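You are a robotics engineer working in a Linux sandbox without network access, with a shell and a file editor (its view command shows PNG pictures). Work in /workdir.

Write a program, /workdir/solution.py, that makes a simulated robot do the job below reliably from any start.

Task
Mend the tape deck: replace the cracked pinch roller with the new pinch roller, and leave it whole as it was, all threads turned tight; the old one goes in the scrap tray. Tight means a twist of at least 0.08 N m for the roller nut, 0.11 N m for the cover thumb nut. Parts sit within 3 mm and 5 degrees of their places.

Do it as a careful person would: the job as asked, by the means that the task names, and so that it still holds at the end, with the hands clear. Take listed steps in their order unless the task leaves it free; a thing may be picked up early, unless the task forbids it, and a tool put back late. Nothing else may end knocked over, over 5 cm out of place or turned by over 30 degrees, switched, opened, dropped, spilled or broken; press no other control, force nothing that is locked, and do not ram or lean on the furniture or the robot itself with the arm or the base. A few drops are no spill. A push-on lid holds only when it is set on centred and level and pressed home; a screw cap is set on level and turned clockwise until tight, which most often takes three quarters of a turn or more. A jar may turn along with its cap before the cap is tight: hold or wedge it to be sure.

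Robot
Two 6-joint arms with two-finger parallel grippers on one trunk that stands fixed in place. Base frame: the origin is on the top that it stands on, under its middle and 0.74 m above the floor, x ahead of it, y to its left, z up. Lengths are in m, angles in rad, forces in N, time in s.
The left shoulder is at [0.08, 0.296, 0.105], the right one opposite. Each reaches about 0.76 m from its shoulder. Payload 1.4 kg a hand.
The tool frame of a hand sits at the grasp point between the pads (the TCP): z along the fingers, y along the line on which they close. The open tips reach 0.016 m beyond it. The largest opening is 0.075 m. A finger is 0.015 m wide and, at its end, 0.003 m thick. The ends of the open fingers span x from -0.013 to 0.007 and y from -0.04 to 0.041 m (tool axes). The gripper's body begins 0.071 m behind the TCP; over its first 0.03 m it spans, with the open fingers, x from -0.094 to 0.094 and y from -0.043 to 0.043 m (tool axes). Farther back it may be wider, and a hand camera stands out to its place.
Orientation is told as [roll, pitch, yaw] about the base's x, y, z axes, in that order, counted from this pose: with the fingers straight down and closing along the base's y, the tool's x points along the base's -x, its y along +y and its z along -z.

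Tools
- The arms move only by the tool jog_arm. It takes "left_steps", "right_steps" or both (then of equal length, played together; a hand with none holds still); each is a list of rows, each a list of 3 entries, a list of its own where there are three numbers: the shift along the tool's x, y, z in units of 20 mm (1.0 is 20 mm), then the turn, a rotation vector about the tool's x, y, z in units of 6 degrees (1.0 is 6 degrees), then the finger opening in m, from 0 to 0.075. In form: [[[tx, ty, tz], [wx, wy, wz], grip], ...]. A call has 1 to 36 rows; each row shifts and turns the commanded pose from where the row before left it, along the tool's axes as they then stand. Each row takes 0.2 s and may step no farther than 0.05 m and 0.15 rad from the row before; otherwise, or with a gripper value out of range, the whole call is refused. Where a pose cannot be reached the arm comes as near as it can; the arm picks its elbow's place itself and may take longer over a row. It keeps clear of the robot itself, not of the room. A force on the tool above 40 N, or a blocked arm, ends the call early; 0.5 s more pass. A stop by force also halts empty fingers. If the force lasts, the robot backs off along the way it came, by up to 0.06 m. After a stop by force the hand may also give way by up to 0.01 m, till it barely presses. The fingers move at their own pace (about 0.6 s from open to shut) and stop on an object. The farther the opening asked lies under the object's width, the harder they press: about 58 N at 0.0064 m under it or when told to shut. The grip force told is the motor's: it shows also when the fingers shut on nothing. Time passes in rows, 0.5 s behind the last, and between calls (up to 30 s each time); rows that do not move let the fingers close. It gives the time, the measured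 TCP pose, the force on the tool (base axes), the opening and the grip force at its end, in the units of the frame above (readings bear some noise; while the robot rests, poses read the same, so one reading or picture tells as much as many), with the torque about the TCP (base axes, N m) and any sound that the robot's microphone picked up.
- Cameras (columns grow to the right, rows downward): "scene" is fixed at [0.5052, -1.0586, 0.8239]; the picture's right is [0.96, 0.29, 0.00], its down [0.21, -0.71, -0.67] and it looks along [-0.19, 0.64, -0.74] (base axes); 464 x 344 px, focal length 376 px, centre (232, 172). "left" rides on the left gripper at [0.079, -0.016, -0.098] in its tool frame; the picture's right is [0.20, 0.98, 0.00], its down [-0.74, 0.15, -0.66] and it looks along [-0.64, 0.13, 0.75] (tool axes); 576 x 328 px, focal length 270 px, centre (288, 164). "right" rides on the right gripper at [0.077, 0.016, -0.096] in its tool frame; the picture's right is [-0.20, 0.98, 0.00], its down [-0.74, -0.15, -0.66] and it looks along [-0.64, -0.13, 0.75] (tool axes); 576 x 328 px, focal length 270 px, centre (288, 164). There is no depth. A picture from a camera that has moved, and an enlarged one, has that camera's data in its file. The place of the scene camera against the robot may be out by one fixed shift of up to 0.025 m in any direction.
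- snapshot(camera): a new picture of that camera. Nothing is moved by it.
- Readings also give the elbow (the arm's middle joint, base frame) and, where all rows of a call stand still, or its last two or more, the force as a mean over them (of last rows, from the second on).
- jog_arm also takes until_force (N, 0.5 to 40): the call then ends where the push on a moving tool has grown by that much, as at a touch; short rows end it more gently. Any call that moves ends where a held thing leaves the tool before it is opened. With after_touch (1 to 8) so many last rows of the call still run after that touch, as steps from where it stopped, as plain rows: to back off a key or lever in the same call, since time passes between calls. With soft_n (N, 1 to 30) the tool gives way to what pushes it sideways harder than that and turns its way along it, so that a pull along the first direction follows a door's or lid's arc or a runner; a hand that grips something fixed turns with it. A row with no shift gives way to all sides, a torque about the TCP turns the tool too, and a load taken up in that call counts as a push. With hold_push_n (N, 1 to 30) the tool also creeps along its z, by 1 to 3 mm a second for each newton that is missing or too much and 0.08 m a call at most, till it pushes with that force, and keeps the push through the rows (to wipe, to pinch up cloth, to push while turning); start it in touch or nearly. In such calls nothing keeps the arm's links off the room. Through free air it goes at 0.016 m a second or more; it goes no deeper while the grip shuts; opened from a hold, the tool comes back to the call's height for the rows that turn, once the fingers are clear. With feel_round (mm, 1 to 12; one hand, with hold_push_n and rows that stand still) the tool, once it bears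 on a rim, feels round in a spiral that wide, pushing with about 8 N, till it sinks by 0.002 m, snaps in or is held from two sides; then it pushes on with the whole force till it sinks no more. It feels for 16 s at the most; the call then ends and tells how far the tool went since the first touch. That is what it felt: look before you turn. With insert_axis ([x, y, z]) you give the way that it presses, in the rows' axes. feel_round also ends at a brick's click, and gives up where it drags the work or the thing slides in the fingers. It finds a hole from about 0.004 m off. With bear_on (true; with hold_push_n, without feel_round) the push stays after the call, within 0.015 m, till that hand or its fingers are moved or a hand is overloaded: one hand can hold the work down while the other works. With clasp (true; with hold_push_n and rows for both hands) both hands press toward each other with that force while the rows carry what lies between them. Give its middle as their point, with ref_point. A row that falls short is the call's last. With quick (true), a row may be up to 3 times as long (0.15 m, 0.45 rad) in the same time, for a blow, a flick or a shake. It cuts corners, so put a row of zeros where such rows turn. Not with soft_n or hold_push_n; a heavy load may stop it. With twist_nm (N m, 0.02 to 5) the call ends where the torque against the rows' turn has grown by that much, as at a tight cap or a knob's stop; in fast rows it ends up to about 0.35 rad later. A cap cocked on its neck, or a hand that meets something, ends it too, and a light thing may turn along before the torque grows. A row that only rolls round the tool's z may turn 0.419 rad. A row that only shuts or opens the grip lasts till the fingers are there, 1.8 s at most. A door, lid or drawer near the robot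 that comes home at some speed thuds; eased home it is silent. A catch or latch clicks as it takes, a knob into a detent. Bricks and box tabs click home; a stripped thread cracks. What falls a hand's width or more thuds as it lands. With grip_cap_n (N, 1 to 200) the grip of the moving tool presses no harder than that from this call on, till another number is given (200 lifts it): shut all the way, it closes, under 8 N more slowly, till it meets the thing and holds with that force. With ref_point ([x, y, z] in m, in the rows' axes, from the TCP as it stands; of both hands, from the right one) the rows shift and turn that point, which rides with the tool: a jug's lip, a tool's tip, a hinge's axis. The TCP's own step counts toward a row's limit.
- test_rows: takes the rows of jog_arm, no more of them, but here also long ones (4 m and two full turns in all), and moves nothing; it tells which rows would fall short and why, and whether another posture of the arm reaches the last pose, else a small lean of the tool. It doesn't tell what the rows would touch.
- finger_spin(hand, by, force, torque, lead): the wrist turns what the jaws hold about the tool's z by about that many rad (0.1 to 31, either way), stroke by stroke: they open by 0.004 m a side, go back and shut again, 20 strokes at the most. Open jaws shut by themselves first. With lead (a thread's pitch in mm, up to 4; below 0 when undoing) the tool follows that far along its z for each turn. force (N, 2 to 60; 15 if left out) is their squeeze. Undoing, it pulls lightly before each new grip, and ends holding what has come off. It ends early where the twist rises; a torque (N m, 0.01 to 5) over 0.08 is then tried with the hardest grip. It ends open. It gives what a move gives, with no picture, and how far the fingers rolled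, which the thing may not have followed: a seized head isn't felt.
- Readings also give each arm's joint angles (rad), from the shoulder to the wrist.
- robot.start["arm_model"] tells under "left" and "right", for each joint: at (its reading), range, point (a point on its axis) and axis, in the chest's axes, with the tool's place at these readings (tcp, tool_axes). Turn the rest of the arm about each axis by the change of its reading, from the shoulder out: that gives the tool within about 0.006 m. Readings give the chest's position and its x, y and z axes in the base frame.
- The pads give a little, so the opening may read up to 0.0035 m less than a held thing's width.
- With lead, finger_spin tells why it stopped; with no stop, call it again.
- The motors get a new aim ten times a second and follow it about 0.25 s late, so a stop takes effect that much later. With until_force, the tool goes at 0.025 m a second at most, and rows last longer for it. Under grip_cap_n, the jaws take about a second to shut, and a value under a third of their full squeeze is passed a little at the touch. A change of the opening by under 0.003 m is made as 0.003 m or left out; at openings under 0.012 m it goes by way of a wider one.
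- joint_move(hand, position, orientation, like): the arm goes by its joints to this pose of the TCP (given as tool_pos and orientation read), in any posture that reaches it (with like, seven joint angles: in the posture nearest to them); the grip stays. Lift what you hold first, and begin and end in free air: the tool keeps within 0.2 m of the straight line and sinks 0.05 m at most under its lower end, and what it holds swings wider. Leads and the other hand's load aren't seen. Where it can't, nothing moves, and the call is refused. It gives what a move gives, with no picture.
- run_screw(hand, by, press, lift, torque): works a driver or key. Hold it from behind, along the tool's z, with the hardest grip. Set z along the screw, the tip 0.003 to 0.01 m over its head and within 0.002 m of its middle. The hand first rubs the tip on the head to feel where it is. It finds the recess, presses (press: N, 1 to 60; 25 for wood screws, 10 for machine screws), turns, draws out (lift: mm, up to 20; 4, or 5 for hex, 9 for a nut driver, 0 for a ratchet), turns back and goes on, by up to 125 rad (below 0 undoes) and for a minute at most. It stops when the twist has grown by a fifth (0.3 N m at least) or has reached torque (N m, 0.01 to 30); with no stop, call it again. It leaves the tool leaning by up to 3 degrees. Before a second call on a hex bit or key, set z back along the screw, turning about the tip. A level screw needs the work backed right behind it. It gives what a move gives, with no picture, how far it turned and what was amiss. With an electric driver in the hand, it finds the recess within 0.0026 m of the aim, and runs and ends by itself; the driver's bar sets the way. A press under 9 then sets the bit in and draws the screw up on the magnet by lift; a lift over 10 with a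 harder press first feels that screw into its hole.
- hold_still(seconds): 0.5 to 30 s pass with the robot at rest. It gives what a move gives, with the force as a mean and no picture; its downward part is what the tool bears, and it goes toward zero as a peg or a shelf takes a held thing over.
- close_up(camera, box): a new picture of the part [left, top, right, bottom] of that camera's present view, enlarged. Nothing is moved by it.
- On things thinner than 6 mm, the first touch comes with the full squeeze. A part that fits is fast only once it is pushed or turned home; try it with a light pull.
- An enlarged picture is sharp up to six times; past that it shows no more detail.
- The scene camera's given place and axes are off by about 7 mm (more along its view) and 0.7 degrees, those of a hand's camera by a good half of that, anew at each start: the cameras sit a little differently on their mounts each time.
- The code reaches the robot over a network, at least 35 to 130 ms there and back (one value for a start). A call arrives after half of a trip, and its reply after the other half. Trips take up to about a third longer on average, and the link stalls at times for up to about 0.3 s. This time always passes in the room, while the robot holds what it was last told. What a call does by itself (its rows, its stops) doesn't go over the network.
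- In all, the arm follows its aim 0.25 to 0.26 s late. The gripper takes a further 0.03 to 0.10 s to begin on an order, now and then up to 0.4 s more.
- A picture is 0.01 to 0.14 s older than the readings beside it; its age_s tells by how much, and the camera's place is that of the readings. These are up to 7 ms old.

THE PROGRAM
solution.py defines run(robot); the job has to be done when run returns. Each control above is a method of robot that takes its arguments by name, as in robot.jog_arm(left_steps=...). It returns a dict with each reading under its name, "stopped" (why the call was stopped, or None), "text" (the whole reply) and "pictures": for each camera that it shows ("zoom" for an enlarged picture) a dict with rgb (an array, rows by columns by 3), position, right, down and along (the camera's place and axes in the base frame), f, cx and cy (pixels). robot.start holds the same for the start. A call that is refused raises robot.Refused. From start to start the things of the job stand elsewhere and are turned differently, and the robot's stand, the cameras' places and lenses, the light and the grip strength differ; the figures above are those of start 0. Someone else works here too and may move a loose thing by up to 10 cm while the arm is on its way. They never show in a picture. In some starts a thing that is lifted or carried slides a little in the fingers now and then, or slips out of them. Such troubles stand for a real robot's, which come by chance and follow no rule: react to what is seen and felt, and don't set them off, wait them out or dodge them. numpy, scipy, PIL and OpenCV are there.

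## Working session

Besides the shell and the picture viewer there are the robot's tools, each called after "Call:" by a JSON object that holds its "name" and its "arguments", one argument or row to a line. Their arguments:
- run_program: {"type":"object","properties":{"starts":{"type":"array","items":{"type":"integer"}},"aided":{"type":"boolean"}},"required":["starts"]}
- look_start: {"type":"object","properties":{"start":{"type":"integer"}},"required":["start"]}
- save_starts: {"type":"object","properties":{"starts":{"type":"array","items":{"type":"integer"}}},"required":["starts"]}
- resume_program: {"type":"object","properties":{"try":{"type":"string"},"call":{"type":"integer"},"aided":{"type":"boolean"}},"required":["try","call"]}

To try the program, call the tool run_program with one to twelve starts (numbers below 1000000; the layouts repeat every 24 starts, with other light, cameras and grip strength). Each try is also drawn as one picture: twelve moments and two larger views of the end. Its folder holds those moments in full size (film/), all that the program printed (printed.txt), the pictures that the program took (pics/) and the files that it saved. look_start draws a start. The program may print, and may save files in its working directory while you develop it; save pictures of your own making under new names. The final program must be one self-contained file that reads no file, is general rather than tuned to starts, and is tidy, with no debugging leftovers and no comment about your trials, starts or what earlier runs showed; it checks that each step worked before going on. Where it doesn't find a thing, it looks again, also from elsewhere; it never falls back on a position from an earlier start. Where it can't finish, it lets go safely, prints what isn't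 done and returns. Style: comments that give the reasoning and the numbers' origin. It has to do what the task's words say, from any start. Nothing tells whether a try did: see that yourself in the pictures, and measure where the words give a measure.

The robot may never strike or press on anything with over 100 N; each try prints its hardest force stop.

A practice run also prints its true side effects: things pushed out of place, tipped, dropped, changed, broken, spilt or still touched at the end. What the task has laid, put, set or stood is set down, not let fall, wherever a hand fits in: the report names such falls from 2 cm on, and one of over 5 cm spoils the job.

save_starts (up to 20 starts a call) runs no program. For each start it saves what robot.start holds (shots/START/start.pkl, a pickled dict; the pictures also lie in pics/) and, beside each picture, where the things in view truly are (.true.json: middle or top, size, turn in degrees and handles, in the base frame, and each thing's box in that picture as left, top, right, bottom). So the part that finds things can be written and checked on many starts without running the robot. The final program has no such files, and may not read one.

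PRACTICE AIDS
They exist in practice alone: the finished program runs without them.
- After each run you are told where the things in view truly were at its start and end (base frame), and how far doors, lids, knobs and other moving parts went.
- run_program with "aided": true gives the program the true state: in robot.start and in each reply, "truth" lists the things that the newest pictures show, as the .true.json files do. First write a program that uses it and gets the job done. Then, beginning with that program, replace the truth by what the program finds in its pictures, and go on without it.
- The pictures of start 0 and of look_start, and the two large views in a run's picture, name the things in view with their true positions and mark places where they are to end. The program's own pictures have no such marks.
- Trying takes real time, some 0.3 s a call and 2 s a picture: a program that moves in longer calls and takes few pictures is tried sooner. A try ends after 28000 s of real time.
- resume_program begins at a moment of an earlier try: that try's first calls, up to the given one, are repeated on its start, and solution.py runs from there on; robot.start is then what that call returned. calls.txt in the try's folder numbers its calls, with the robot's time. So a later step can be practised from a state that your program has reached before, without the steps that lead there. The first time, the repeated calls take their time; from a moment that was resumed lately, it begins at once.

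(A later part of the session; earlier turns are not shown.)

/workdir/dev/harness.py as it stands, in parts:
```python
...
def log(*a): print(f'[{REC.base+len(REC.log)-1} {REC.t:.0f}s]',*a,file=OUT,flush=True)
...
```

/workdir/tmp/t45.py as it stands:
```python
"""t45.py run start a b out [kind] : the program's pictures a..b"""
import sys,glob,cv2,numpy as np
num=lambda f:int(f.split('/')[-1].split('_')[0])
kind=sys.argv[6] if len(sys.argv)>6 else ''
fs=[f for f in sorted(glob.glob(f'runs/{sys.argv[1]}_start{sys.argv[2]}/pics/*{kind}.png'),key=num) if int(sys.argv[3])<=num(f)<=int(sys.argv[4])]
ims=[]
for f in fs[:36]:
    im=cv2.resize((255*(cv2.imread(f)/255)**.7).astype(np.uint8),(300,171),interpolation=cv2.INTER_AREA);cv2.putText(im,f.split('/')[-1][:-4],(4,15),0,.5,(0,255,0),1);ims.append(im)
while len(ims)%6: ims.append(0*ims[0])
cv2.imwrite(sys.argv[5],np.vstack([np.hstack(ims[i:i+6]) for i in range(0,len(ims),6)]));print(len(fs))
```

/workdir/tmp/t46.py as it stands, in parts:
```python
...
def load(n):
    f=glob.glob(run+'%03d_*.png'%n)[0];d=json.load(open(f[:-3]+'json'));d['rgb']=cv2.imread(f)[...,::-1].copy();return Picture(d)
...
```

```bash
cd /workdir; for s in 111 114 217 220 221 222 223 224; do echo "$s: $(grep -E 'INJECT|SLID|LOST|HUNT|EXAMINED|MISS' runs/036_start$s/trace.txt | sed -E 's/ +/ /g' | cut -c1-48 | head -14 | tr '\n' '|')"; done; n=$(grep -n "===== 11" runs/036_start111/trace.txt | cut -d: -f1); tail -n +$n runs/036_start111/trace.txt | grep -v -E "pulse|^ *File|^    " | cut -c1-190 | head -70
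```

```text
111: [284 568s] MISS err [-0.4 -0.2 6.5] yaw 119.2 ti|[288 571s] HUNT new roller|[305 593s] INJECT new roller|[310 603s] SLID [0.9 0.3 2.5]|[403 684s] INJECT roller nut|[408 690s] SLID [1.9 0.1 2.9]|[553 917s] MISS err [0.4 0.2 7.2] yaw -0.1 tilt |[554 918s] MISS err [-0.2 -0.4 9. ] yaw -0.1 til|[555 919s] MISS err [-0.3 -0.4 11.9] yaw -0.2 ti|[563 932s] MISS err [1.6 0.8 7.4] yaw -0.4 tilt |[564 934s] MISS err [-0.5 0.1 9.2] yaw -0.4 tilt|[565 935s] MISS err [-0.3 -0.4 12. ] yaw -0.4 ti|[574 949s] MISS err [1.4 0.5 7.8] yaw -0.1 tilt |[575 950s] MISS err [-0.2 -0.4 9.5] yaw -0.2 til|
114: [145 318s] MISS err [-0.3 -0.3 -6.1] yaw -101.5 |[169 350s] MISS err [-5.3 -1.5 -4.5] yaw 90.6 ti|[286 564s] MISS err [-0.8 -1. -7.1] yaw 134.0 ti|[289 569s] MISS err [ 1.5 -0.6 7.4] yaw 134.0 ti|[291 572s] MISS err [ 1.9 1.1 10.3] yaw 133.7 ti|[293 572s] HUNT new roller|[295 575s] MISS err [-1.5 -0.2 8.3] yaw 133.6 ti|[315 603s] SLID [-0.1 0.1 2.8]|[380 657s] INJECT spacer|[385 663s] SLID [1.2 0.2 2.5]|[580 934s] INJECT left thumb nut|[585 939s] SLID [1.7 0.2 2.2]|[679 1022s] MISS err [-0.4 0.1 8.7] yaw 66.6 til|[695 1039s] MISS err [ 0. -0.2 6. ] yaw 66.3 til|
217: [165 357s] LOST self.move(self.holding_at((*here|[165 357s] HUNT head cover|[172 364s] EXAMINED head cover stands [-0.2 -0.9|[299 607s] MISS err [2.1 0.5 6.6] yaw -97.1 tilt|[301 607s] HUNT new roller|[321 630s] INJECT new roller|[326 638s] SLID [0.7 0.2 3.2]|[370 675s] LOST last):|[370 675s] HUNT new roller|[543 930s] INJECT left thumb nut|[548 935s] SLID [1.7 0.1 2.1]|
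220: [282 549s] MISS err [-2.9 -2.4 5.7] yaw -87.0 ti|[286 552s] HUNT new roller|[288 555s] MISS err [-0.1 0.1 6.1] yaw -88.2 til|[302 573s] INJECT new roller|[307 582s] SLID [0.7 0.2 3.3]|[528 861s] INJECT left thumb nut|[533 866s] SLID [1.6 0.2 2.4]|
221: [288 574s] MISS err [-1.1 -0.3 -8.4] yaw -88.1 t|[290 578s] MISS err [2.9 1.5 8. ] yaw -87.7 tilt|[292 580s] MISS err [1.5 1.7 6.4] yaw -87.7 tilt|[294 580s] HUNT new roller|[340 634s] INJECT spacer|[345 640s] SLID [1.3 0.2 2.3]|[524 898s] INJECT left thumb nut|[529 904s] SLID [1.6 0.2 2.3]|
222: [171 348s] MISS err [-3.1 -4. -4.2] yaw 90.7 til|[286 551s] MISS err [ 0.4 1.1 -7. ] yaw -96.1 ti|[289 557s] MISS err [ 0.8 -0.5 7.1] yaw -94.8 ti|[291 560s] MISS err [ 1.7 -0.1 6.9] yaw -95.1 ti|[293 560s] HUNT new roller|[310 579s] INJECT new roller|[315 588s] SLID [0.8 0.1 3.4]|[362 626s] MISS err [ 1.2 0.6 22. ] yaw 90.2 til|[363 627s] MISS err [-0.4 -0.5 23.7] yaw 90.2 ti|[364 628s] MISS err [-0.5 -0.3 26.6] yaw 90.2 ti|[419 678s] MISS err [1.4 0. 8.8] yaw 89.8 tilt [|[420 679s] MISS err [-0.1 -0.5 10.6] yaw 89.7 ti|[421 681s] MISS err [-0.2 -0.2 13.5] yaw 89.7 ti|[454 706s] INJECT roller nut|
223: [143 328s] LOST travel|[143 328s] HUNT right thumb nut|[163 359s] EXAMINED right thumb nut askew [98.2 |[190 389s] EXAMINED right thumb nut askew [ 1.6 |[217 420s] EXAMINED right thumb nut askew [ 3.7 |[241 446s] EXAMINED right thumb nut stands [ 1.8|[393 707s] MISS err [ -1.4 -0.3 -14.7] yaw -85.7|[395 710s] MISS err [-0.6 0.1 7.1] yaw -85.5 til|[399 713s] HUNT new roller|[401 716s] MISS err [-0.2 0.9 12.1] yaw -85.6 ti|[409 730s] LOST k (most recent call last):|[409 730s] HUNT new roller|[418 744s] EXAMINED new roller stands [-250. 186|[428 769s] INJECT new roller|
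224: [285 559s] MISS err [ 0.4 1.1 -7.1] yaw 117.8 ti|[288 566s] MISS err [-1.2 -0.4 7.2] yaw 116.2 ti|[292 568s] HUNT new roller|[294 571s] MISS err [0.8 1. 6.7] yaw 117.9 tilt |[349 628s] INJECT spacer|[354 634s] SLID [1.2 0.2 2.4]|[538 895s] INJECT left thumb nut|[543 900s] SLID [1.7 0.2 2.3]|
[533 886s] ===== 11 put on the cover
[537 891s]   look 0.94 153 [1.2 0.7 0.5] [-0.4 -0.3  0.2]
[537 891s]   search head cover 0.80 [  0.1 132.4 109. ]
[537 891s]   fit head cover 0.88 143/174 [  0.3 132.1  67.9] d [ 0.2 -0.3 -0. ] [0.  0.  0.2] 
[537 891s]   fit head cover 0.88 143/174 [  0.3 132.1  67.9] d [ 0.2 -0.2 -0. ] [0.  0.  0.1] 
[539 895s]   look 0.99 86 [ 0.7 -0.7 -0.3] [ 0.  -0.1 -0.3]
[540 897s] at head cover err [-0.2 -0.4  0.3] yaw 89.8 tilt [0.4 0. ] F -0.1 0.2 0.0 M -0.02 -0.02 -0.02 w 71.2 0.0
[542 898s]   look 0.95 96 [ 0.1  0.3 -0.1] [-0.  -0.1  0. ]
[542 898s]   fit head cover 0.88 86/174 [  0.1 132.5  67.7] d [-0.1  0.4 -0.2] [-0.  -0.  -0.2] 
[542 898s] holds p [  0.2 132.   90.2] yaw 89.8 tilt [ 0.3 -0.1] F -1.2 -0.1 0.2 M -0.03 -0.01 0.01 w 55.6 23.0 held [-0.4  0.1 22.5]
[545 904s]   look 0.98 81 [ 0.4 -0.6 -0.9] [0.2 0.1 0. ]
[545 904s]   fit head cover 0.59 58/174 [-0.4  0.1 22.5] d [ 0.  -0.1 -0. ] [-0.  0. -0.] 
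[547 909s]   look 1.00 30 [1.  0.6 0.3] [-0.   0.2 -0.1]
[547 909s]   fit head cover 0.60 59/174 [-0.4  0.1 22.5] d [ 0.  0. -0.] [-0.  0.  0.] 
[547 909s]   lined [ 0.2 -1.   0.4] [-0.1 -0.1  0.2]
[551 912s]   look 1.00 29 [-0.4  0.2 -0.2] [0.  0.1 0.1]
[551 912s]   fit head cover 0.60 59/174 [-0.3  0.1 22.5] d [ 0.  0. -0.] [-0.  0.  0.] 
[551 912s]   lined [ 0.3 -0.2  0.3] [-0.  -0.2 -0.1]
[552 914s] sunk p [ -0.5   0.9 103.2] yaw -0.1 tilt [-0.6  1.2] F 0.4 0.1 -1.4 M 0.02 0.0 0.01 w 55.6 22.8 [-0.9  0.3 -4.2]
[553 917s] MISS err [0.4 0.2 7.2] yaw -0.1 tilt [ 0.5 -1.3] F 0.1 -0.2 3.4 M -0.1 -0.08 -0.07 w 55.6 22.8
[553 917s] slid p [-0.7  0.8 96.6] yaw -0.1 tilt [ 0.5 -1.3] F 0.1 -0.2 3.4 M -0.1 -0.08 -0.07 w 55.6 22.8 [0.8 0.4 7.2]
[554 918s] MISS err [-0.2 -0.4  9. ] yaw -0.1 tilt [ 0.5 -1.2] F 0.5 -0.4 7.1 M -0.11 -0.03 -0.02 w 55.6 22.5
[554 918s] slid p [-0.6  0.7 96.4] yaw -0.1 tilt [ 0.5 -1.2] F 0.5 -0.4 7.1 M -0.11 -0.03 -0.02 w 55.6 22.5 [ 0.1 -0.1  9. ]
[555 919s] MISS err [-0.3 -0.4 11.9] yaw -0.2 tilt [ 0.5 -1.3] F 1.6 -0.1 10.9 M -0.02 0.0 -0.03 w 55.6 22.4
[555 919s] slid p [-0.5  0.5 96.3] yaw -0.2 tilt [ 0.5 -1.3] F 1.6 -0.1 10.9 M -0.02 0.0 -0.03 w 55.6 22.4 [ 0.1 -0.2 11.9]
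[556 923s] slid p [ -0.4  -0.3 113.5] yaw -0.4 tilt [ 0.2 -0.9] F -0.7 1.2 -0.9 M 0.02 -0.01 0.01 w 55.6 22.6 [-0.1 -0.9  1.1]
[558 924s]   look 1.00 30 [ 0.  -0.1  0.2] [-0. -0. -0.]
[558 924s]   fit head cover 0.15 15/174 [-0.3  0.8 22.5] d [0.  0.7 0. ] [-0.   0.  -1.5] 
[558 924s]   fit head cover 0.33 36/174 [-0.2  0.  26.5] d [ 0.2 -0.1  4. ] [ 0.  -0.4 -0. ] 
[558 924s]   fit head cover 0.25 21/174 [-0.2  0.1 18. ] d [ 0.2  0.1 -0.5] [ 0.   2.9 -0.2] 
[558 924s]   fit head cover 0.25 22/174 [-0.4  0.1 18.9] d [-0.1  0.   0.5] [ 0.  2. -0.] 
[558 924s]   fit head cover 0.22 20/174 [-0.6  0.1 20. ] d [-0.2  0.   1.5] [ 0.  -0.9 -0. ] 
[558 924s]   fit head cover 0.15 14/174 [-0.3  0.2 18.5] d [ 0.   0.1 -0. ] [0.  0.  0.2] 
[558 924s]   fit head cover 0.20 24/174 [-0.9  0.2 19.7] d [-0.6  0.1  1.2] [0.  2.4 0.3] 
[558 924s]   fit head cover 0.17 22/174 [-1.   0.5 17.5] d [-0.7  0.4 -1. ] [ 0.1 -0.7 -0.1] 
[558 924s]   fit head cover 0.06 8/174 [-1.   0.4 16.6] d [-0.6  0.3 -1.9] [ 0.  -2.3 -1.3] 
[558 924s]   fit head cover 0.27 23/174 [-0.   0.1 21.6] d [ 0.3  0.  -0.9] [-0.   2.6 -0.3] 
[558 924s]   fit head cover 0.26 24/174 [-0.2  0.1 21.8] d [ 0.1  0.  -0.7] [-0.   5.1 -0. ] 
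[558 924s]   fit head cover 0.31 29/174 [-0.5  0.  24.5] d [-0.2 -0.   2. ] [-0.   2.6  0.1] 
[558 924s]   fit head cover 0.33 36/174 [-0.2  0.  26.5] d [ 0.2 -0.1  4. ] [ 0.  -0.4 -0. ] 
[558 924s]   fit head cover 0.19 23/174 [ 0.2  0.1 23. ] d [0.6 0.1 0.5] [ 0.  -0.7  0.3] 
[558 924s]   fit head cover 0.14 19/174 [-1.9  0.5 20.7] d [-1.6  0.4 -1.8] [ 0.1 -1.9 -0.3] 
[558 924s]   fit head cover 0.04 6/174 [-0.3  0.3 22.3] d [ 0.1  0.2 -0.2] [0.1 0.1 0.5] 
[558 924s]   fit head cover 0.23 20/174 [ 0.2  0.  25.1] d [ 0.6 -0.1 -1.4] [-0.   1.7 -0.3] 
[558 924s]   fit head cover 0.30 28/174 [-0.2  0.1 25.4] d [ 0.2 -0.  -1.1] [-0.   7.3 -0.1] 
[558 924s]   fit head cover 0.44 48/174 [-0.3 -0.1 28.2] d [ 0.  -0.2  1.7] [-0.1  7.3  0.5] 
[558 924s]   fit head cover 0.58 67/174 [ 0.5  0.1 29.1] d [ 0.8 -0.   2.6] [-0.   1.1  0.2] 
[558 924s]   fit head cover 0.58 67/174 [ 0.5  0.1 29.1] d [ 0.9 -0.   2.7] [-0.  -6.9  0.2] 
[558 924s]   fit head cover 0.15 21/174 [-1.6  0.6 22.6] d [-1.3  0.5 -3.9] [ 0.1 -1.7 -0.6] 
[558 924s]   fit head cover 0.07 10/174 [-0.2  0.4 26.1] d [ 0.1  0.3 -0.4] [ 0.1 -0.3 -0.2] 
[558 924s]   fit head cover 0.19 18/174 [-0.2 -0.1 30.1] d [ 0.1 -0.2 -0.4] [-0.   0.2 -0.3] 
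[558 924s]   fit head cover 0.20 20/174 [ 0.  -0.1 29. ] d [ 0.4 -0.2 -1.4] [-0.   1.2 -0.1] 
[558 924s]   fit head cover 0.51 58/174 [-0.4  0.  29.2] d [-0.  -0.1 -1.3] [-0.   9.1  0.2] 
[558 924s]   fit head cover 0.58 67/174 [ 0.5  0.  29.2] d [ 0.9 -0.1 -1.3] [-0.   1.1  0.2] 
[558 924s]   fit head cover 0.51 58/174 [-0.4  0.  29.2] d [-0.  -0.1 -1.2] [-0.  -6.8  0.3] 
[558 924s]   fit head cover 0.09 15/174 [ 0.3  0.1 29.4] d [ 0.7  0.  -1.1] [ 0.  -0.4  0.3] 
[558 924s]   fit head cover 0.08 12/174 [-0.4  0.2 30.2] d [-0.1  0.1 -0.2] [0.  0.4 0.3] 
[558 924s]   fit head cover 0.18 17/174 [-0.2 -0.2 34.1] d [ 0.1 -0.2 -0.4] [-0.1 -0.1 -0.3] 
[558 924s]   fit head cover 0.18 18/174 [-0.3 -0.1 34.4] d [-0.  -0.2 -0.1] [-0.1  0.1 -0.2] 
[558 924s]   fit head cover 0.39 45/174 [-0.3 -0.1 29.9] d [-0.  -0.1 -4.6] [-0.   8.2  0.1] 
[558 924s]   fit head cover 0.58 67/174 [ 0.6 -0.  29.3] d [ 0.9 -0.1 -5.2] [0.  1.2 0.3] 
[558 924s]   fit head cover 0.52 60/174 [-0.5  0.  29.3] d [-0.1 -0.1 -5.2] [ 0.  -6.7  0.3] 
[558 924s]   fit head cover 0.15 25/174 [-1.5 -0.1 35.5] d [-1.1 -0.2  1. ] [-0.  -1.9  0.5] 
[558 924s]   fit head cover 0.07 12/174 [-0.7  0.1 34.8] d [-0.3  0.   0.4] [0.  0.1 0.3] 
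[558 924s]   fit head cover 0.18 17/174 [-0.3 -0.2 38.4] d [-0.  -0.3 -0.1] [-0.1  0.2 -0.4] 
[558 924s]   fit head cover 0.19 21/174 [-0.5 -0.2 39.1] d [-0.2 -0.3  0.7] [-0.1  3.1 -0.2] 
[558 924s]   fit head cover 0.22 26/174 [-0.3 -0.2 37.9] d [ 0.  -0.3 -0.5] [-0.1  0.2 -0. ] 
[558 924s]   fit head cover 0.21 26/174 [-0.2 -0.2 36.7] d [ 0.2 -0.3 -1.8] [-0.1 -5.9  0. ] 
[558 924s]   fit head cover 0.21 32/174 [-0.9 -0.1 33.9] d [-0.6 -0.2 -4.6] [-0.1 -1.3  0.4] 
[558 924s]   fit head cover 0.17 27/174 [-0.6 -0.1 38.2] d [-0.3 -0.2 -0.2] [-0.  -1.2  0.4] 
```

```bash
cd /workdir && cat > tmp/t47.sh <<'E'
# t47.sh run start step [to]: condensed trace from a step
f=runs/$1_start$2/trace.txt
n=$(grep -n "===== $3 " $f | cut -d: -f1); tail -n +$n $f | grep -v -E "pulse|^ *File|^    " | awk '/  fit /{c++; last=$0; if(c<=2)print; next} {if(c>2)print "   ... "c" fits"; c=0; print}' | sed -E 's/ +/ /g' | cut -c1-170
E
bash tmp/t47.sh 036 111 11 | tail -n +24 | grep -v -E "MISS|  look" | head -70; python3 tmp/t45.py 036 111 380 800 tmp/a.png zoom
```

```text
[555 919s] slid p [-0.5 0.5 96.3] yaw -0.2 tilt [ 0.5 -1.3] F 1.6 -0.1 10.9 M -0.02 0.0 -0.03 w 55.6 22.4 [ 0.1 -0.2 11.9]
[556 923s] slid p [ -0.4 -0.3 113.5] yaw -0.4 tilt [ 0.2 -0.9] F -0.7 1.2 -0.9 M 0.02 -0.01 0.01 w 55.6 22.6 [-0.1 -0.9 1.1]
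[558 924s] look 1.00 30 [ 0. -0.1 0.2] [-0. -0. -0.]
[558 924s] fit head cover 0.15 15/174 [-0.3 0.8 22.5] d [0. 0.7 0. ] [-0. 0. -1.5] 
[558 924s] fit head cover 0.33 36/174 [-0.2 0. 26.5] d [ 0.2 -0.1 4. ] [ 0. -0.4 -0. ] 
 ... 51 fits
[558 924s] lined [-0.6 -0.1 -0.3] [0. 0.1 0. ]
[561 927s] look 1.00 30 [-0. 0. -0.1] [-0. 0. 0.]
[561 927s] fit head cover 0.14 14/174 [-0.3 0.1 22.5] d [ 0. 0. -0.] [ 0. -0. 0.2] 
[561 927s] fit head cover 0.44 48/174 [-0.7 -0. 27.6] d [-0.4 -0.1 5.1] [-0.1 -0.6 0.3] 
 ... 51 fits
[561 927s] lined [-0.1 -0.2 -0.5] [-0.1 0. 0. ]
[562 930s] sunk p [ -0.2 -0. 103.6] yaw -0.4 tilt [-0.6 1.1] F 0.2 0.5 -1.0 M 0.02 0.0 -0.05 w 55.6 22.3 [-0.5 -0.6 -3.9]
[563 932s] slid p [ 0.8 0.6 96.9] yaw -0.4 tilt [ 0.4 -1.6] F 0.4 -0.5 4.7 M -0.09 -0.07 0.02 w 55.6 22.6 [2.1 1. 7.4]
[564 934s] slid p [ 0.8 0.9 96.7] yaw -0.4 tilt [ 0.6 -1.6] F 0.9 -0.1 6.8 M -0.02 0.11 0.02 w 55.6 22.6 [0. 0.3 9.2]
[565 935s] slid p [ 0.9 0.7 96.5] yaw -0.4 tilt [ 0.6 -1.6] F 1.1 -0.2 10.5 M -0.03 0.08 0.0 w 55.6 22.4 [ 0.1 -0.1 12. ]
[566 938s] slid p [ -0.3 0.2 115.8] yaw -0.5 tilt [ 0.2 -1. ] F -0.6 -0.2 -0.8 M 0.01 0.01 0.0 w 55.6 22.0 [-1.5 -0.7 3.4]
[568 940s] look 1.00 30 [0. 0.2 0.2] [0. 0. 0.]
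[568 940s] fit head cover 0.15 15/174 [-0.3 0.1 22.5] d [0. 0. 0.] [ 0. -0. 0.1] 
[568 940s] fit head cover 0.38 41/174 [-0.7 0. 27.3] d [-0.3 -0.1 4.8] [-0.1 -0.4 0.3] 
 ... 51 fits
[568 940s] lined [ 1.6 0.3 -0.2] [-0.1 0. -0.2]
[572 944s] look 1.00 30 [-0.2 -0.2 0.2] [ 0. -0.1 0. ]
[572 944s] fit head cover 0.20 21/174 [ 1.3 0.8 22.5] d [1.6 0.7 0.1] [-0. 0. -1.5] 
[572 944s] fit head cover 0.45 50/174 [-0.6 -0. 27.7] d [-0.3 -0.1 5.2] [-0.1 -0.2 0.4] 
 ... 51 fits
[572 944s] lined [ 0.2 0.3 -0.3] [-0. 0.4 -0.1]
[573 946s] sunk p [ 0.6 -0. 103. ] yaw -0.1 tilt [-0.6 0.9] F 0.9 0.1 -0.6 M -0.04 0.02 -0.02 w 55.6 22.5 [ 0.4 -0.6 -4.5]
[574 949s] slid p [ 1.5 0.2 97.3] yaw -0.1 tilt [ 0.4 -1.5] F 1.5 -0.6 4.7 M -0.04 0.0 -0.01 w 55.6 22.5 [1.9 0.7 7.8]
[575 950s] slid p [ 1.8 -0. 97. ] yaw -0.2 tilt [ 0.5 -1.4] F 0.1 -0.4 6.9 M -0.07 0.03 0.0 w 55.6 22.2 [ 0.2 -0.2 9.5]
[576 952s] slid p [ 1.7 0.4 96.9] yaw -0.1 tilt [ 0.5 -1.5] F 1.1 -1.0 9.9 M -0.04 0.05 0.0 w 55.6 22.7 [-0.1 0.4 12.4]
[577 955s] slid p [ 0.1 -0.2 113.9] yaw -0.2 tilt [ 0.2 -0.8] F 0.7 0.5 0.0 M -0.02 -0.02 0.0 w 55.6 22.7 [-1.9 -0.7 1.5]
[579 956s] look 1.00 30 [ 0.5 -0.5 -0.1] [-0. 0.1 -0.2]
[579 956s] fit head cover 0.15 15/174 [-0.3 0.1 22.5] d [0. 0. 0.] [ 0. -0. 0.2] 
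[579 956s] fit head cover 0.45 49/174 [-0.7 -0. 27.6] d [-0.4 -0.1 5.2] [-0.1 -0.4 0.4] 
 ... 51 fits
[579 956s] lined [-0.3 0.9 -0.6] [-0.2 0.3 0.2]
[582 960s] look 1.00 32 [-0.1 0.2 0. ] [-0. -0. 0.1]
[582 960s] fit head cover 0.16 16/174 [-0.3 0.1 22.5] d [-0. 0. -0.] [-0. 0. 0.1] 
[582 960s] fit head cover 0.34 37/174 [ 0. 0. 26.4] d [ 0.4 -0.1 3.9] [ 0. -0.1 0. ] 
 ... 51 fits
[582 960s] lined [-0.2 -0.1 -0.9] [-0.6 0.2 -0.1]
[583 962s] sunk p [ -0.7 0.4 102.3] yaw -0.4 tilt [-0.2 1.4] F 0.9 0.1 -0.6 M 0.01 0.01 0.02 w 55.6 22.5 [-1.1 -0. -5.2]
[584 964s] slid p [ 0.1 1.3 97. ] yaw -0.3 tilt [ 0.6 -1.7] F -0.2 -0.9 4.1 M -0.15 -0.19 -0.04 w 55.6 22.6 [2. 1.3 7.5]
[585 966s] slid p [ 0.1 1.4 96.7] yaw -0.3 tilt [ 0.6 -1.7] F -1.7 -0.7 5.8 M -0.05 -0.1 -0.04 w 55.6 22.6 [0.1 0.1 9.2]
[586 967s] slid p [ 0.1 1.7 96.5] yaw -0.2 tilt [ 0.6 -1.7] F -0.6 0.8 9.3 M -0.1 -0.09 -0.02 w 55.6 22.6 [-0. 0.3 12. ]
[587 971s] slid p [ -0.5 0.6 116.4] yaw -0.3 tilt [ 0.4 -1.1] F -1.2 0.6 -1.3 M -0.02 0.01 -0.02 w 55.6 23.0 [-0.9 -1.1 4. ]
[589 972s] look 1.00 30 [-0.5 0.5 -0. ] [-0.1 -0.1 0.2]
[589 972s] fit head cover 0.22 23/174 [ 1.2 0.1 22.5] d [1.5 0. 0. ] [-0. -0. 0.2] 
[589 972s] fit head cover 0.48 53/174 [-0.5 -0.1 27.8] d [-0.2 -0.1 5.3] [-0. 0. 0.4] 
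[589 972s] lined [ 0.7 -0.6 3.8] [-0.2 0.3 0.2]
[592 974s] look 1.00 45 [-0.7 0.8 -0.4] [ 0.2 -0.2 -0.3]
[592 974s] fit head cover 0.50 54/174 [-0.5 0.6 27.9] d [-0. 0.7 0.1] [-0. 0. -1.] 
[592 974s] fit head cover 0.56 66/174 [ 0.7 0.1 29. ] d [1.2 0.1 1.2] [-0. 1.6 -0.2] 
[592 974s] lined [ 1.8 -0.9 1.2] [-0.6 0. 0.2]
[596 978s] look 1.00 56 [-0.5 0.3 -0.4] [-0. 0. -0.2]
[596 978s] fit head cover 0.57 67/174 [ 0.7 0.1 29. ] d [ 0. 0. -0.] [-0. 0. 0.] 
[596 978s] lined [ 0.4 -0.5 -0.1] [-0.5 0.8 0.1]
[599 980s] look 1.00 56 [-0.4 0.2 0.2] [-0. 0.1 -0.1]
[599 980s] fit head cover 0.56 66/174 [ 0.7 0.1 28.9] d [ 0. 0. -0.] [-0. 0. 0.] 
[599 980s] lined [ 0.6 -0.3 -0.2] [-0.4 0.8 0.2]
[601 981s] look 1.00 57 [-0.5 0.1 0.5] [-0. -0. -0.1]
[601 981s] fit head cover 0.51 60/174 [ 0.7 0. 29. ] d [-0. -0.1 0.1] [-0. -0. -0.] 
[601 981s] lined [ 0.7 0.2 -0.2] [-0.2 0.9 0.3]
[603 984s] sunk p [ -0.3 -0.7 112.4] yaw -0.0 tilt [-0. -2.] F 0.3 -0.2 -0.2 M 0.04 0.1 0.03 w 55.6 22.5 [-0.1 -1. -1.6]
[604 987s] slid p [ -2.2 -0.3 104.2] yaw 0.0 tilt [ 0.5 -2.2] F -3.0 0.6 4.7 M -0.23 -0.08 -0.06 w 55.6 23.0 [-1.8 0.6 8.2]
[605 988s] slid p [ -2.7 0.5 104.2] yaw 0.3 tilt [ 0.5 -2.3] F 1.0 -0.9 9.5 M 0.08 0.21 -0.05 w 55.6 23.0 [-0.5 0.8 10.2]
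[606 989s] slid p [ -2.7 0.5 104.1] yaw 0.3 tilt [ 0.4 -2.3] F 1.5 -1.4 11.0 M 0.05 0.14 0.0 w 55.6 22.6 [-0. -0.1 13.1]
[607 993s] slid p [ -3.2 0.5 119.3] yaw 0.3 tilt [ 0.2 -2.1] F 0.6 -0.6 -0.2 M 0.02 -0.02 -0.02 w 55.6 22.4 [-0.6 -0. 0.3]
[609 994s] look 1.00 42 [-0. -0.3 -0.5] [-0.1 0.1 -0.3]
31
```

View /workdir/tmp/a.png

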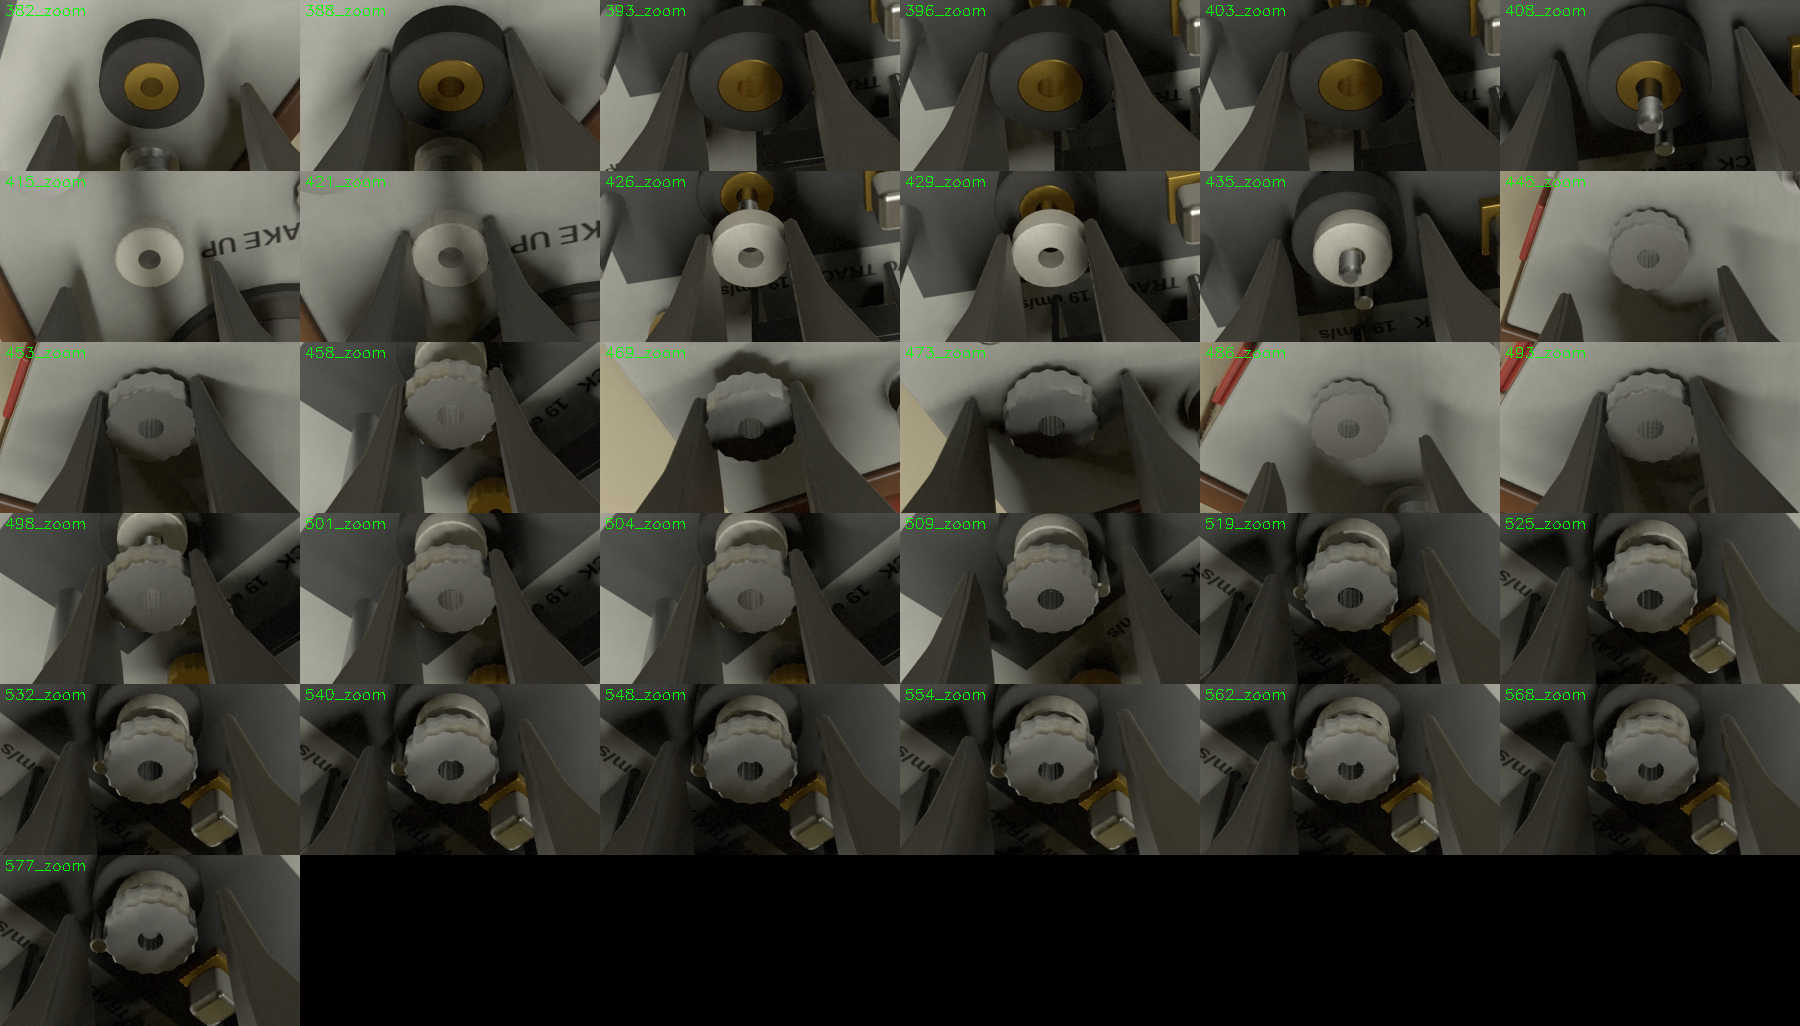

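```bash
cd /workdir && bash tmp/t47.sh 036 111 11 | grep -v -E "  look| look | fit |fits|lined" | awk '$1 ~ /\[[0-9]+/ {n=substr($1,2)+0; if(n>607) print; next} {print}' | cut -c1-150 | tail -n 90 | awk 'NR<=12 || NR>30'; tail -22 runs/036_start111/trace.txt | cut -c1-160
```

```text
[657 1044s] slid p [ -2.4 -0.7 103.1] yaw 0.4 tilt [ 0.3 -9.2] F -0.7 2.3 13.7 M 0.01 0.26 -0.05 w 55.6 23.0 [ 0.1 -0.1 13. ]
[658 1047s] slid p [ -2.8 -1.2 115.8] yaw 0.7 tilt [ 0. -9.1] F -2.5 1.2 -2.0 M 0.01 -0.01 0.02 w 55.6 22.6 [-0.4 -0.6 -2.4]
[705 1097s] sunk p [ -3.7 -0.2 107.9] yaw 0.3 tilt [-1.1 -7.6] F -2.6 2.6 -0.2 M 0.01 -0.03 -0.01 w 55.6 22.4 [-3.3 -1.1 -5.3]
[706 1099s] MISS err [0.7 0.4 8.3] yaw 0.1 tilt [ 0.5 -9.7] F -4.1 3.9 8.4 M -0.11 -0.06 -0.07 w 55.6 22.4
[706 1099s] slid p [ -3.4 -0.3 103.5] yaw 0.1 tilt [ 0.5 -9.7] F -4.1 3.9 8.4 M -0.11 -0.06 -0.07 w 55.6 22.4 [1.3 0.7 8.3]
[707 1101s] MISS err [-0.6 -0.3 10. ] yaw 0.1 tilt [ 0.5 -9.6] F -3.7 4.3 12.5 M -0.15 0.07 -0.03 w 55.6 22.8
[707 1101s] slid p [ -3.4 -0.3 103.2] yaw 0.1 tilt [ 0.5 -9.6] F -3.7 4.3 12.5 M -0.15 0.07 -0.03 w 55.6 22.8 [-0.1 0. 10. ]
[708 1102s] MISS err [-0.6 -0.2 12.9] yaw 0.1 tilt [ 0.5 -9.6] F -2.6 3.3 14.3 M 0.04 0.26 0.01 w 55.6 22.9
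[708 1102s] slid p [ -3.4 -0.2 103.1] yaw 0.1 tilt [ 0.5 -9.6] F -2.6 3.3 14.3 M 0.04 0.26 0.01 w 55.6 22.9 [-0. 0.1 12.9]
[709 1106s] slid p [ -3.3 -0.3 116. ] yaw 0.4 tilt [-0.2 -9.5] F -4.9 4.3 -0.1 M -0.06 -0.09 0.04 w 55.6 22.8 [ 0.1 -0.5 -2.2]
[756 1155s] sunk p [ -1.9 -0.7 108.3] yaw 0.5 tilt [-1.4 -7.8] F -4.6 5.8 2.7 M 0.12 0.11 0.08 w 55.6 22.2 [-1.4 -1.8 -4.9]
[757 1157s] MISS err [-0.4 0.6 7.7] yaw 0.4 tilt [-0.2 -9.1] F -6.4 6.1 9.6 M -0.1 -0.04 -0.03 w 55.6 23.0
[765 1176s] MISS err [31.8 3.5 -1.1] yaw 90.1 tilt [ 7.3 -9.6] F 0.0 0.7 -0.2 M -0.02 0.0 0.01 w 55.6 22.4
[766 1178s] LOST el
<run_path>.Blocked: the hand is blocked

[767 1179s] MISS err [31.4 3.7 -3.3] yaw 90.1 tilt [ 7.6 -9.6] F 0.4 -0.3 -0.2 M 0.01 -0.04 0.01 w 55.6 23.0
[768 1180s] LOST el
<run_path>.Blocked: the hand is blocked

[769 1182s] MISS err [29.9 3.1 -4.9] yaw 90.2 tilt [ 7.2 -9.3] F 1.4 -0.3 -1.0 M -0.01 -0.01 0.04 w 55.6 22.9
[770 1183s] LOST el
<run_path>.Blocked: the hand is blocked

[771 1185s] MISS err [30.6 2.9 -5.2] yaw 90.0 tilt [ 7.2 -9.5] F 1.9 -1.0 -0.8 M 0.03 0.02 -0.01 w 55.6 23.3
[772 1186s] LOST el
<run_path>.Blocked: the hand is blocked

[773 1188s] MISS err [31.5 4.1 -4.1] yaw 90.0 tilt [ 7.7 -9.7] F 0.1 0.2 -0.7 M -0.04 -0.01 0.02 w 55.6 23.0
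[774 1189s] LOST el
<run_path>.Blocked: the hand is blocked

[775 1191s] MISS err [30.6 3.3 -5.6] yaw 90.0 tilt [ 7.2 -9.5] F 1.1 -0.9 -0.1 M -0.01 -0.01 0.0 w 55.6 22.7
[776 1192s] LOST el
<run_path>.Blocked: the hand is blocked

[777 1194s] MISS err [30.9 2.7 -6. ] yaw 89.9 tilt [ 7.2 -9.4] F 0.5 0.4 -1.1 M 0.0 0.04 0.01 w 55.6 22.8
[778 1195s] LOST el
<run_path>.Blocked: the hand is blocked

[779 1197s] MISS err [31.2 2.8 -4. ] yaw 90.0 tilt [ 7.5 -9.7] F 0.5 -0.4 -1.2 M -0.01 -0.03 0.02 w 55.6 22.8
[780 1198s] LOST el
<run_path>.Blocked: the hand is blocked

[781 1200s] MISS err [30.1 2.2 -5.4] yaw 90.0 tilt [ 7.3 -9.4] F 1.0 -0.4 -0.4 M -0.02 0.03 -0.03 w 55.6 23.3
[782 1201s] LOST el
<run_path>.Blocked: the hand is blocked

[783 1203s] MISS err [30.1 2.9 -4.5] yaw 90.1 tilt [ 7.4 -9.5] F 0.3 0.1 -1.0 M 0.01 0.01 0.0 w 55.6 23.1
[784 1204s] LOST el
<run_path>.Blocked: the hand is blocked

[785 1206s] MISS err [31.2 3.4 -4.7] yaw 90.0 tilt [ 7.3 -9.5] F 0.5 0.2 -0.6 M 0.02 0.01 0.02 w 55.6 22.2
[786 1207s] LOST el
<run_path>.Blocked: the hand is blocked

[787 1209s] MISS err [30.4 3.6 -4.8] yaw 90.2 tilt [ 7.4 -9.4] F 1.4 -0.4 -0.3 M 0.01 0.01 0.03 w 55.6 23.1
[788 1210s] LOST el
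<run_path>.Blocked: the hand is blocked

[789 1212s] MISS err [31.2 4.5 -5.7] yaw 90.1 tilt [ 7.3 -9.6] F 0.3 0.2 -0.6 M 0.01 0.01 0.02 w 55.6 22.8
[790 1213s] LOST el
<run_path>.Blocked: the hand is blocked

[791 1215s] MISS err [30.6 3.2 -3.3] yaw 90.1 tilt [ 7.3 -9.6] F -0.3 0.5 -0.5 M -0.03 0.03 0.01 w 55.6 22.7
[792 1216s] LOST el
<run_path>.Blocked: the hand is blocked

[793 1218s] MISS err [29.9 2.7 -5.1] yaw 90.1 tilt [ 7.2 -9.4] F 1.3 -0.3 -0.1 M 0.01 0.03 0.01 w 55.6 23.2
[796 1222s] File "solution.py", line 1881, in run
<run_path>.Failure: the hand is blocked

[793 1218s] MISS err [29.9  2.7 -5.1] yaw 90.1 tilt [ 7.2 -9.4] F 1.3 -0.3 -0.1 M 0.01 0.03 0.01 w 55.6 23.2
[796 1222s]   File "solution.py", line 1881, in run
    try: main(REC)
         ~~~~^^^^^
  File "solution.py", line 1898, in main
    dosteps(job);print('done')
    ~~~~~~~^^^^^
  File "solution.py", line 1877, in dosteps
    log('=====',i,name);step();savestate('s%d'%i,job)
                        ~~~~^^
  File "solution.py", line 1815, in <lambda>
    ('put on the cover', lambda: self.mount(self.cover, 0)),
                                 ~~~~~~~~~~^^^^^^^^^^^^^^^
  File "solution.py", line 1788, in mount
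    self.hand.shift(part, lambda: self.hand.put_on(yaw),
    ~~~~~~~~~~~~~~~^^^^^^^^^^^^^^^^^^^^^^^^^^^^^^^^^^^^^
                    lambda: part.on_pin() and part.place[2, 3] < part.rest + 2.5 * MM)
                    ^^^^^^^^^^^^^^^^^^^^^^^^^^^^^^^^^^^^^^^^^^^^^^^^^^^^^^^^^^^^^^^^^^
  File "solution.py", line 1636, in shift
    raise Failure(trouble)
<run_path>.Failure: the hand is blocked
```

```bash
cd /workdir && bash tmp/t47.sh 036 111 11 | awk '$1 ~ /\[[0-9]+/ {n=substr($1,2)+0; if(n>607 && n<660) print}' | grep -v -E "MISS| look " | cut -c1-120 | head -40; python3 - <<'E'
import pickle,numpy as np,cv2
L=pickle.load(open('runs/036_start111/log.pkl','rb'))
ims=[]
for i,(n,k,r) in enumerate(L):
    if 540<i<770 and n=='snapshot':
        t=[(t['centre'],t['yaw'],t['tilt']) for t in r.get('truth',[]) if 'head cover' in t['name']]
        if i in (542,545,551,558,561,589,592,601,609) or (i>609 and len(ims)<12 and i%7==0):
            P,tv,op=r['state'];print(i,t,np.round(r['right_tool_pos'],4) if 'right_tool_pos' in r else '',(P[:3,3]*1e3).round(1))
            im=(255*(r['pictures']['right']['rgb'][...,::-1]/255)**.7).astype(np.uint8).copy();cv2.putText(im,str(i),(4,15),0,.5,(0,255,0),1);ims.append(im)
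while len(ims)%3: ims.append(0*ims[0])
cv2.imwrite('tmp/a.png',np.vstack([np.hstack(ims[i:i+3]) for i in range(0,len(ims),3)]))
E
```

```text
[609 994s] fit head cover 0.17 20/174 [ 0.6 -0.1 29. ] d [-0. -0.2 -0. ] [ 0. 0. -0.] 
[609 994s] fit head cover 0.50 71/174 [ 2.7 0. 28.1] d [ 2. 0. -0.9] [-0. 6.5 0.1] 
[609 994s] lined [4.9 0.9 0.1] [ 0. -7.1 0.3]
[618 1003s] fit head cover 0.50 69/174 [ 3.2 0. 28.1] d [ 0.6 -0. -0.1] [ 0. -0. 0.] 
[618 1003s] lined [ 5.3 0.9 -2. ] [-0.2 -6.6 -0. ]
[627 1011s] fit head cover 0.55 76/174 [ 3.2 0. 28. ] d [-0. 0. -0.] [-0. -0. 0.] 
[627 1011s] lined [ 5.4 1.8 -1.5] [ 0.2 -6.7 -0.1]
[636 1020s] fit head cover 0.55 76/174 [ 3.2 0. 28. ] d [-0. 0. -0.] [-0. -0. -0.] 
[636 1020s] lined [ 5.7 1.7 -1.3] [ 0.1 -6.8 -0. ]
[645 1028s] fit head cover 0.53 73/174 [ 3.2 0.1 28. ] d [-0. 0. 0.] [-0. -0. 0.] 
[645 1028s] lined [ 6.2 1.8 -0.8] [ 0.4 -7. 0.1]
[654 1039s] sunk p [ -2.7 -0.8 108.7] yaw 0.1 tilt [-1.5 0.2] F -1.0 3.5 -0.2 M -0.03 0.01 0.09 w 55.6 22.1 [-6.1 -1.9 -
[655 1041s] slid p [ -2.9 -0.4 103.5] yaw 0.1 tilt [ 0.7 -10.2] F -1.5 1.4 6.5 M -0.08 -0.01 0.0 w 55.6 22.1 [4.9 1.5 8.
[656 1042s] slid p [ -2.5 -0.6 103.2] yaw 0.4 tilt [ 0.3 -9.2] F -2.2 3.1 9.3 M -0.09 0.04 -0.01 w 55.6 23.0 [-0.1 -0.4 
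[657 1044s] slid p [ -2.4 -0.7 103.1] yaw 0.4 tilt [ 0.3 -9.2] F -0.7 2.3 13.7 M 0.01 0.26 -0.05 w 55.6 23.0 [ 0.1 -0.1 
[658 1047s] slid p [ -2.8 -1.2 115.8] yaw 0.7 tilt [ 0. -9.1] F -2.5 1.2 -2.0 M 0.01 -0.01 0.02 w 55.6 22.6 [-0.4 -0.6 -
542 [([0.392, -0.287, 0.089], 45.0, 0)]  [1.000e-01 1.317e+02 9.030e+01]
545 [([0.298, -0.383, 0.168], -45.0, 0)]  [  0.5  -0.7 169.9]
551 [([0.298, -0.38, 0.108], -45.0, 0)]  [  0.    0.4 109.4]
558 [([0.298, -0.381, 0.102], -45.0, 1)]  [  0.5   0.6 109.7]
561 [([0.297, -0.38, 0.102], -45.0, 1)]  [ -0.    0.6 110. ]
589 [([0.296, -0.38, 0.103], -45.0, 1)]  [ -0.5  -0.5 110.9]
592 [([0.296, -0.38, 0.108], -45.0, 1)]  [ -0.9  -0.8 115.1]
601 [([0.297, -0.383, 0.109], -45.0, 1)]  [ -0.3  -1.  115.8]
609 [([0.297, -0.381, 0.108], -44.0, 7)]  [ -1.9   0.9 115.6]
```

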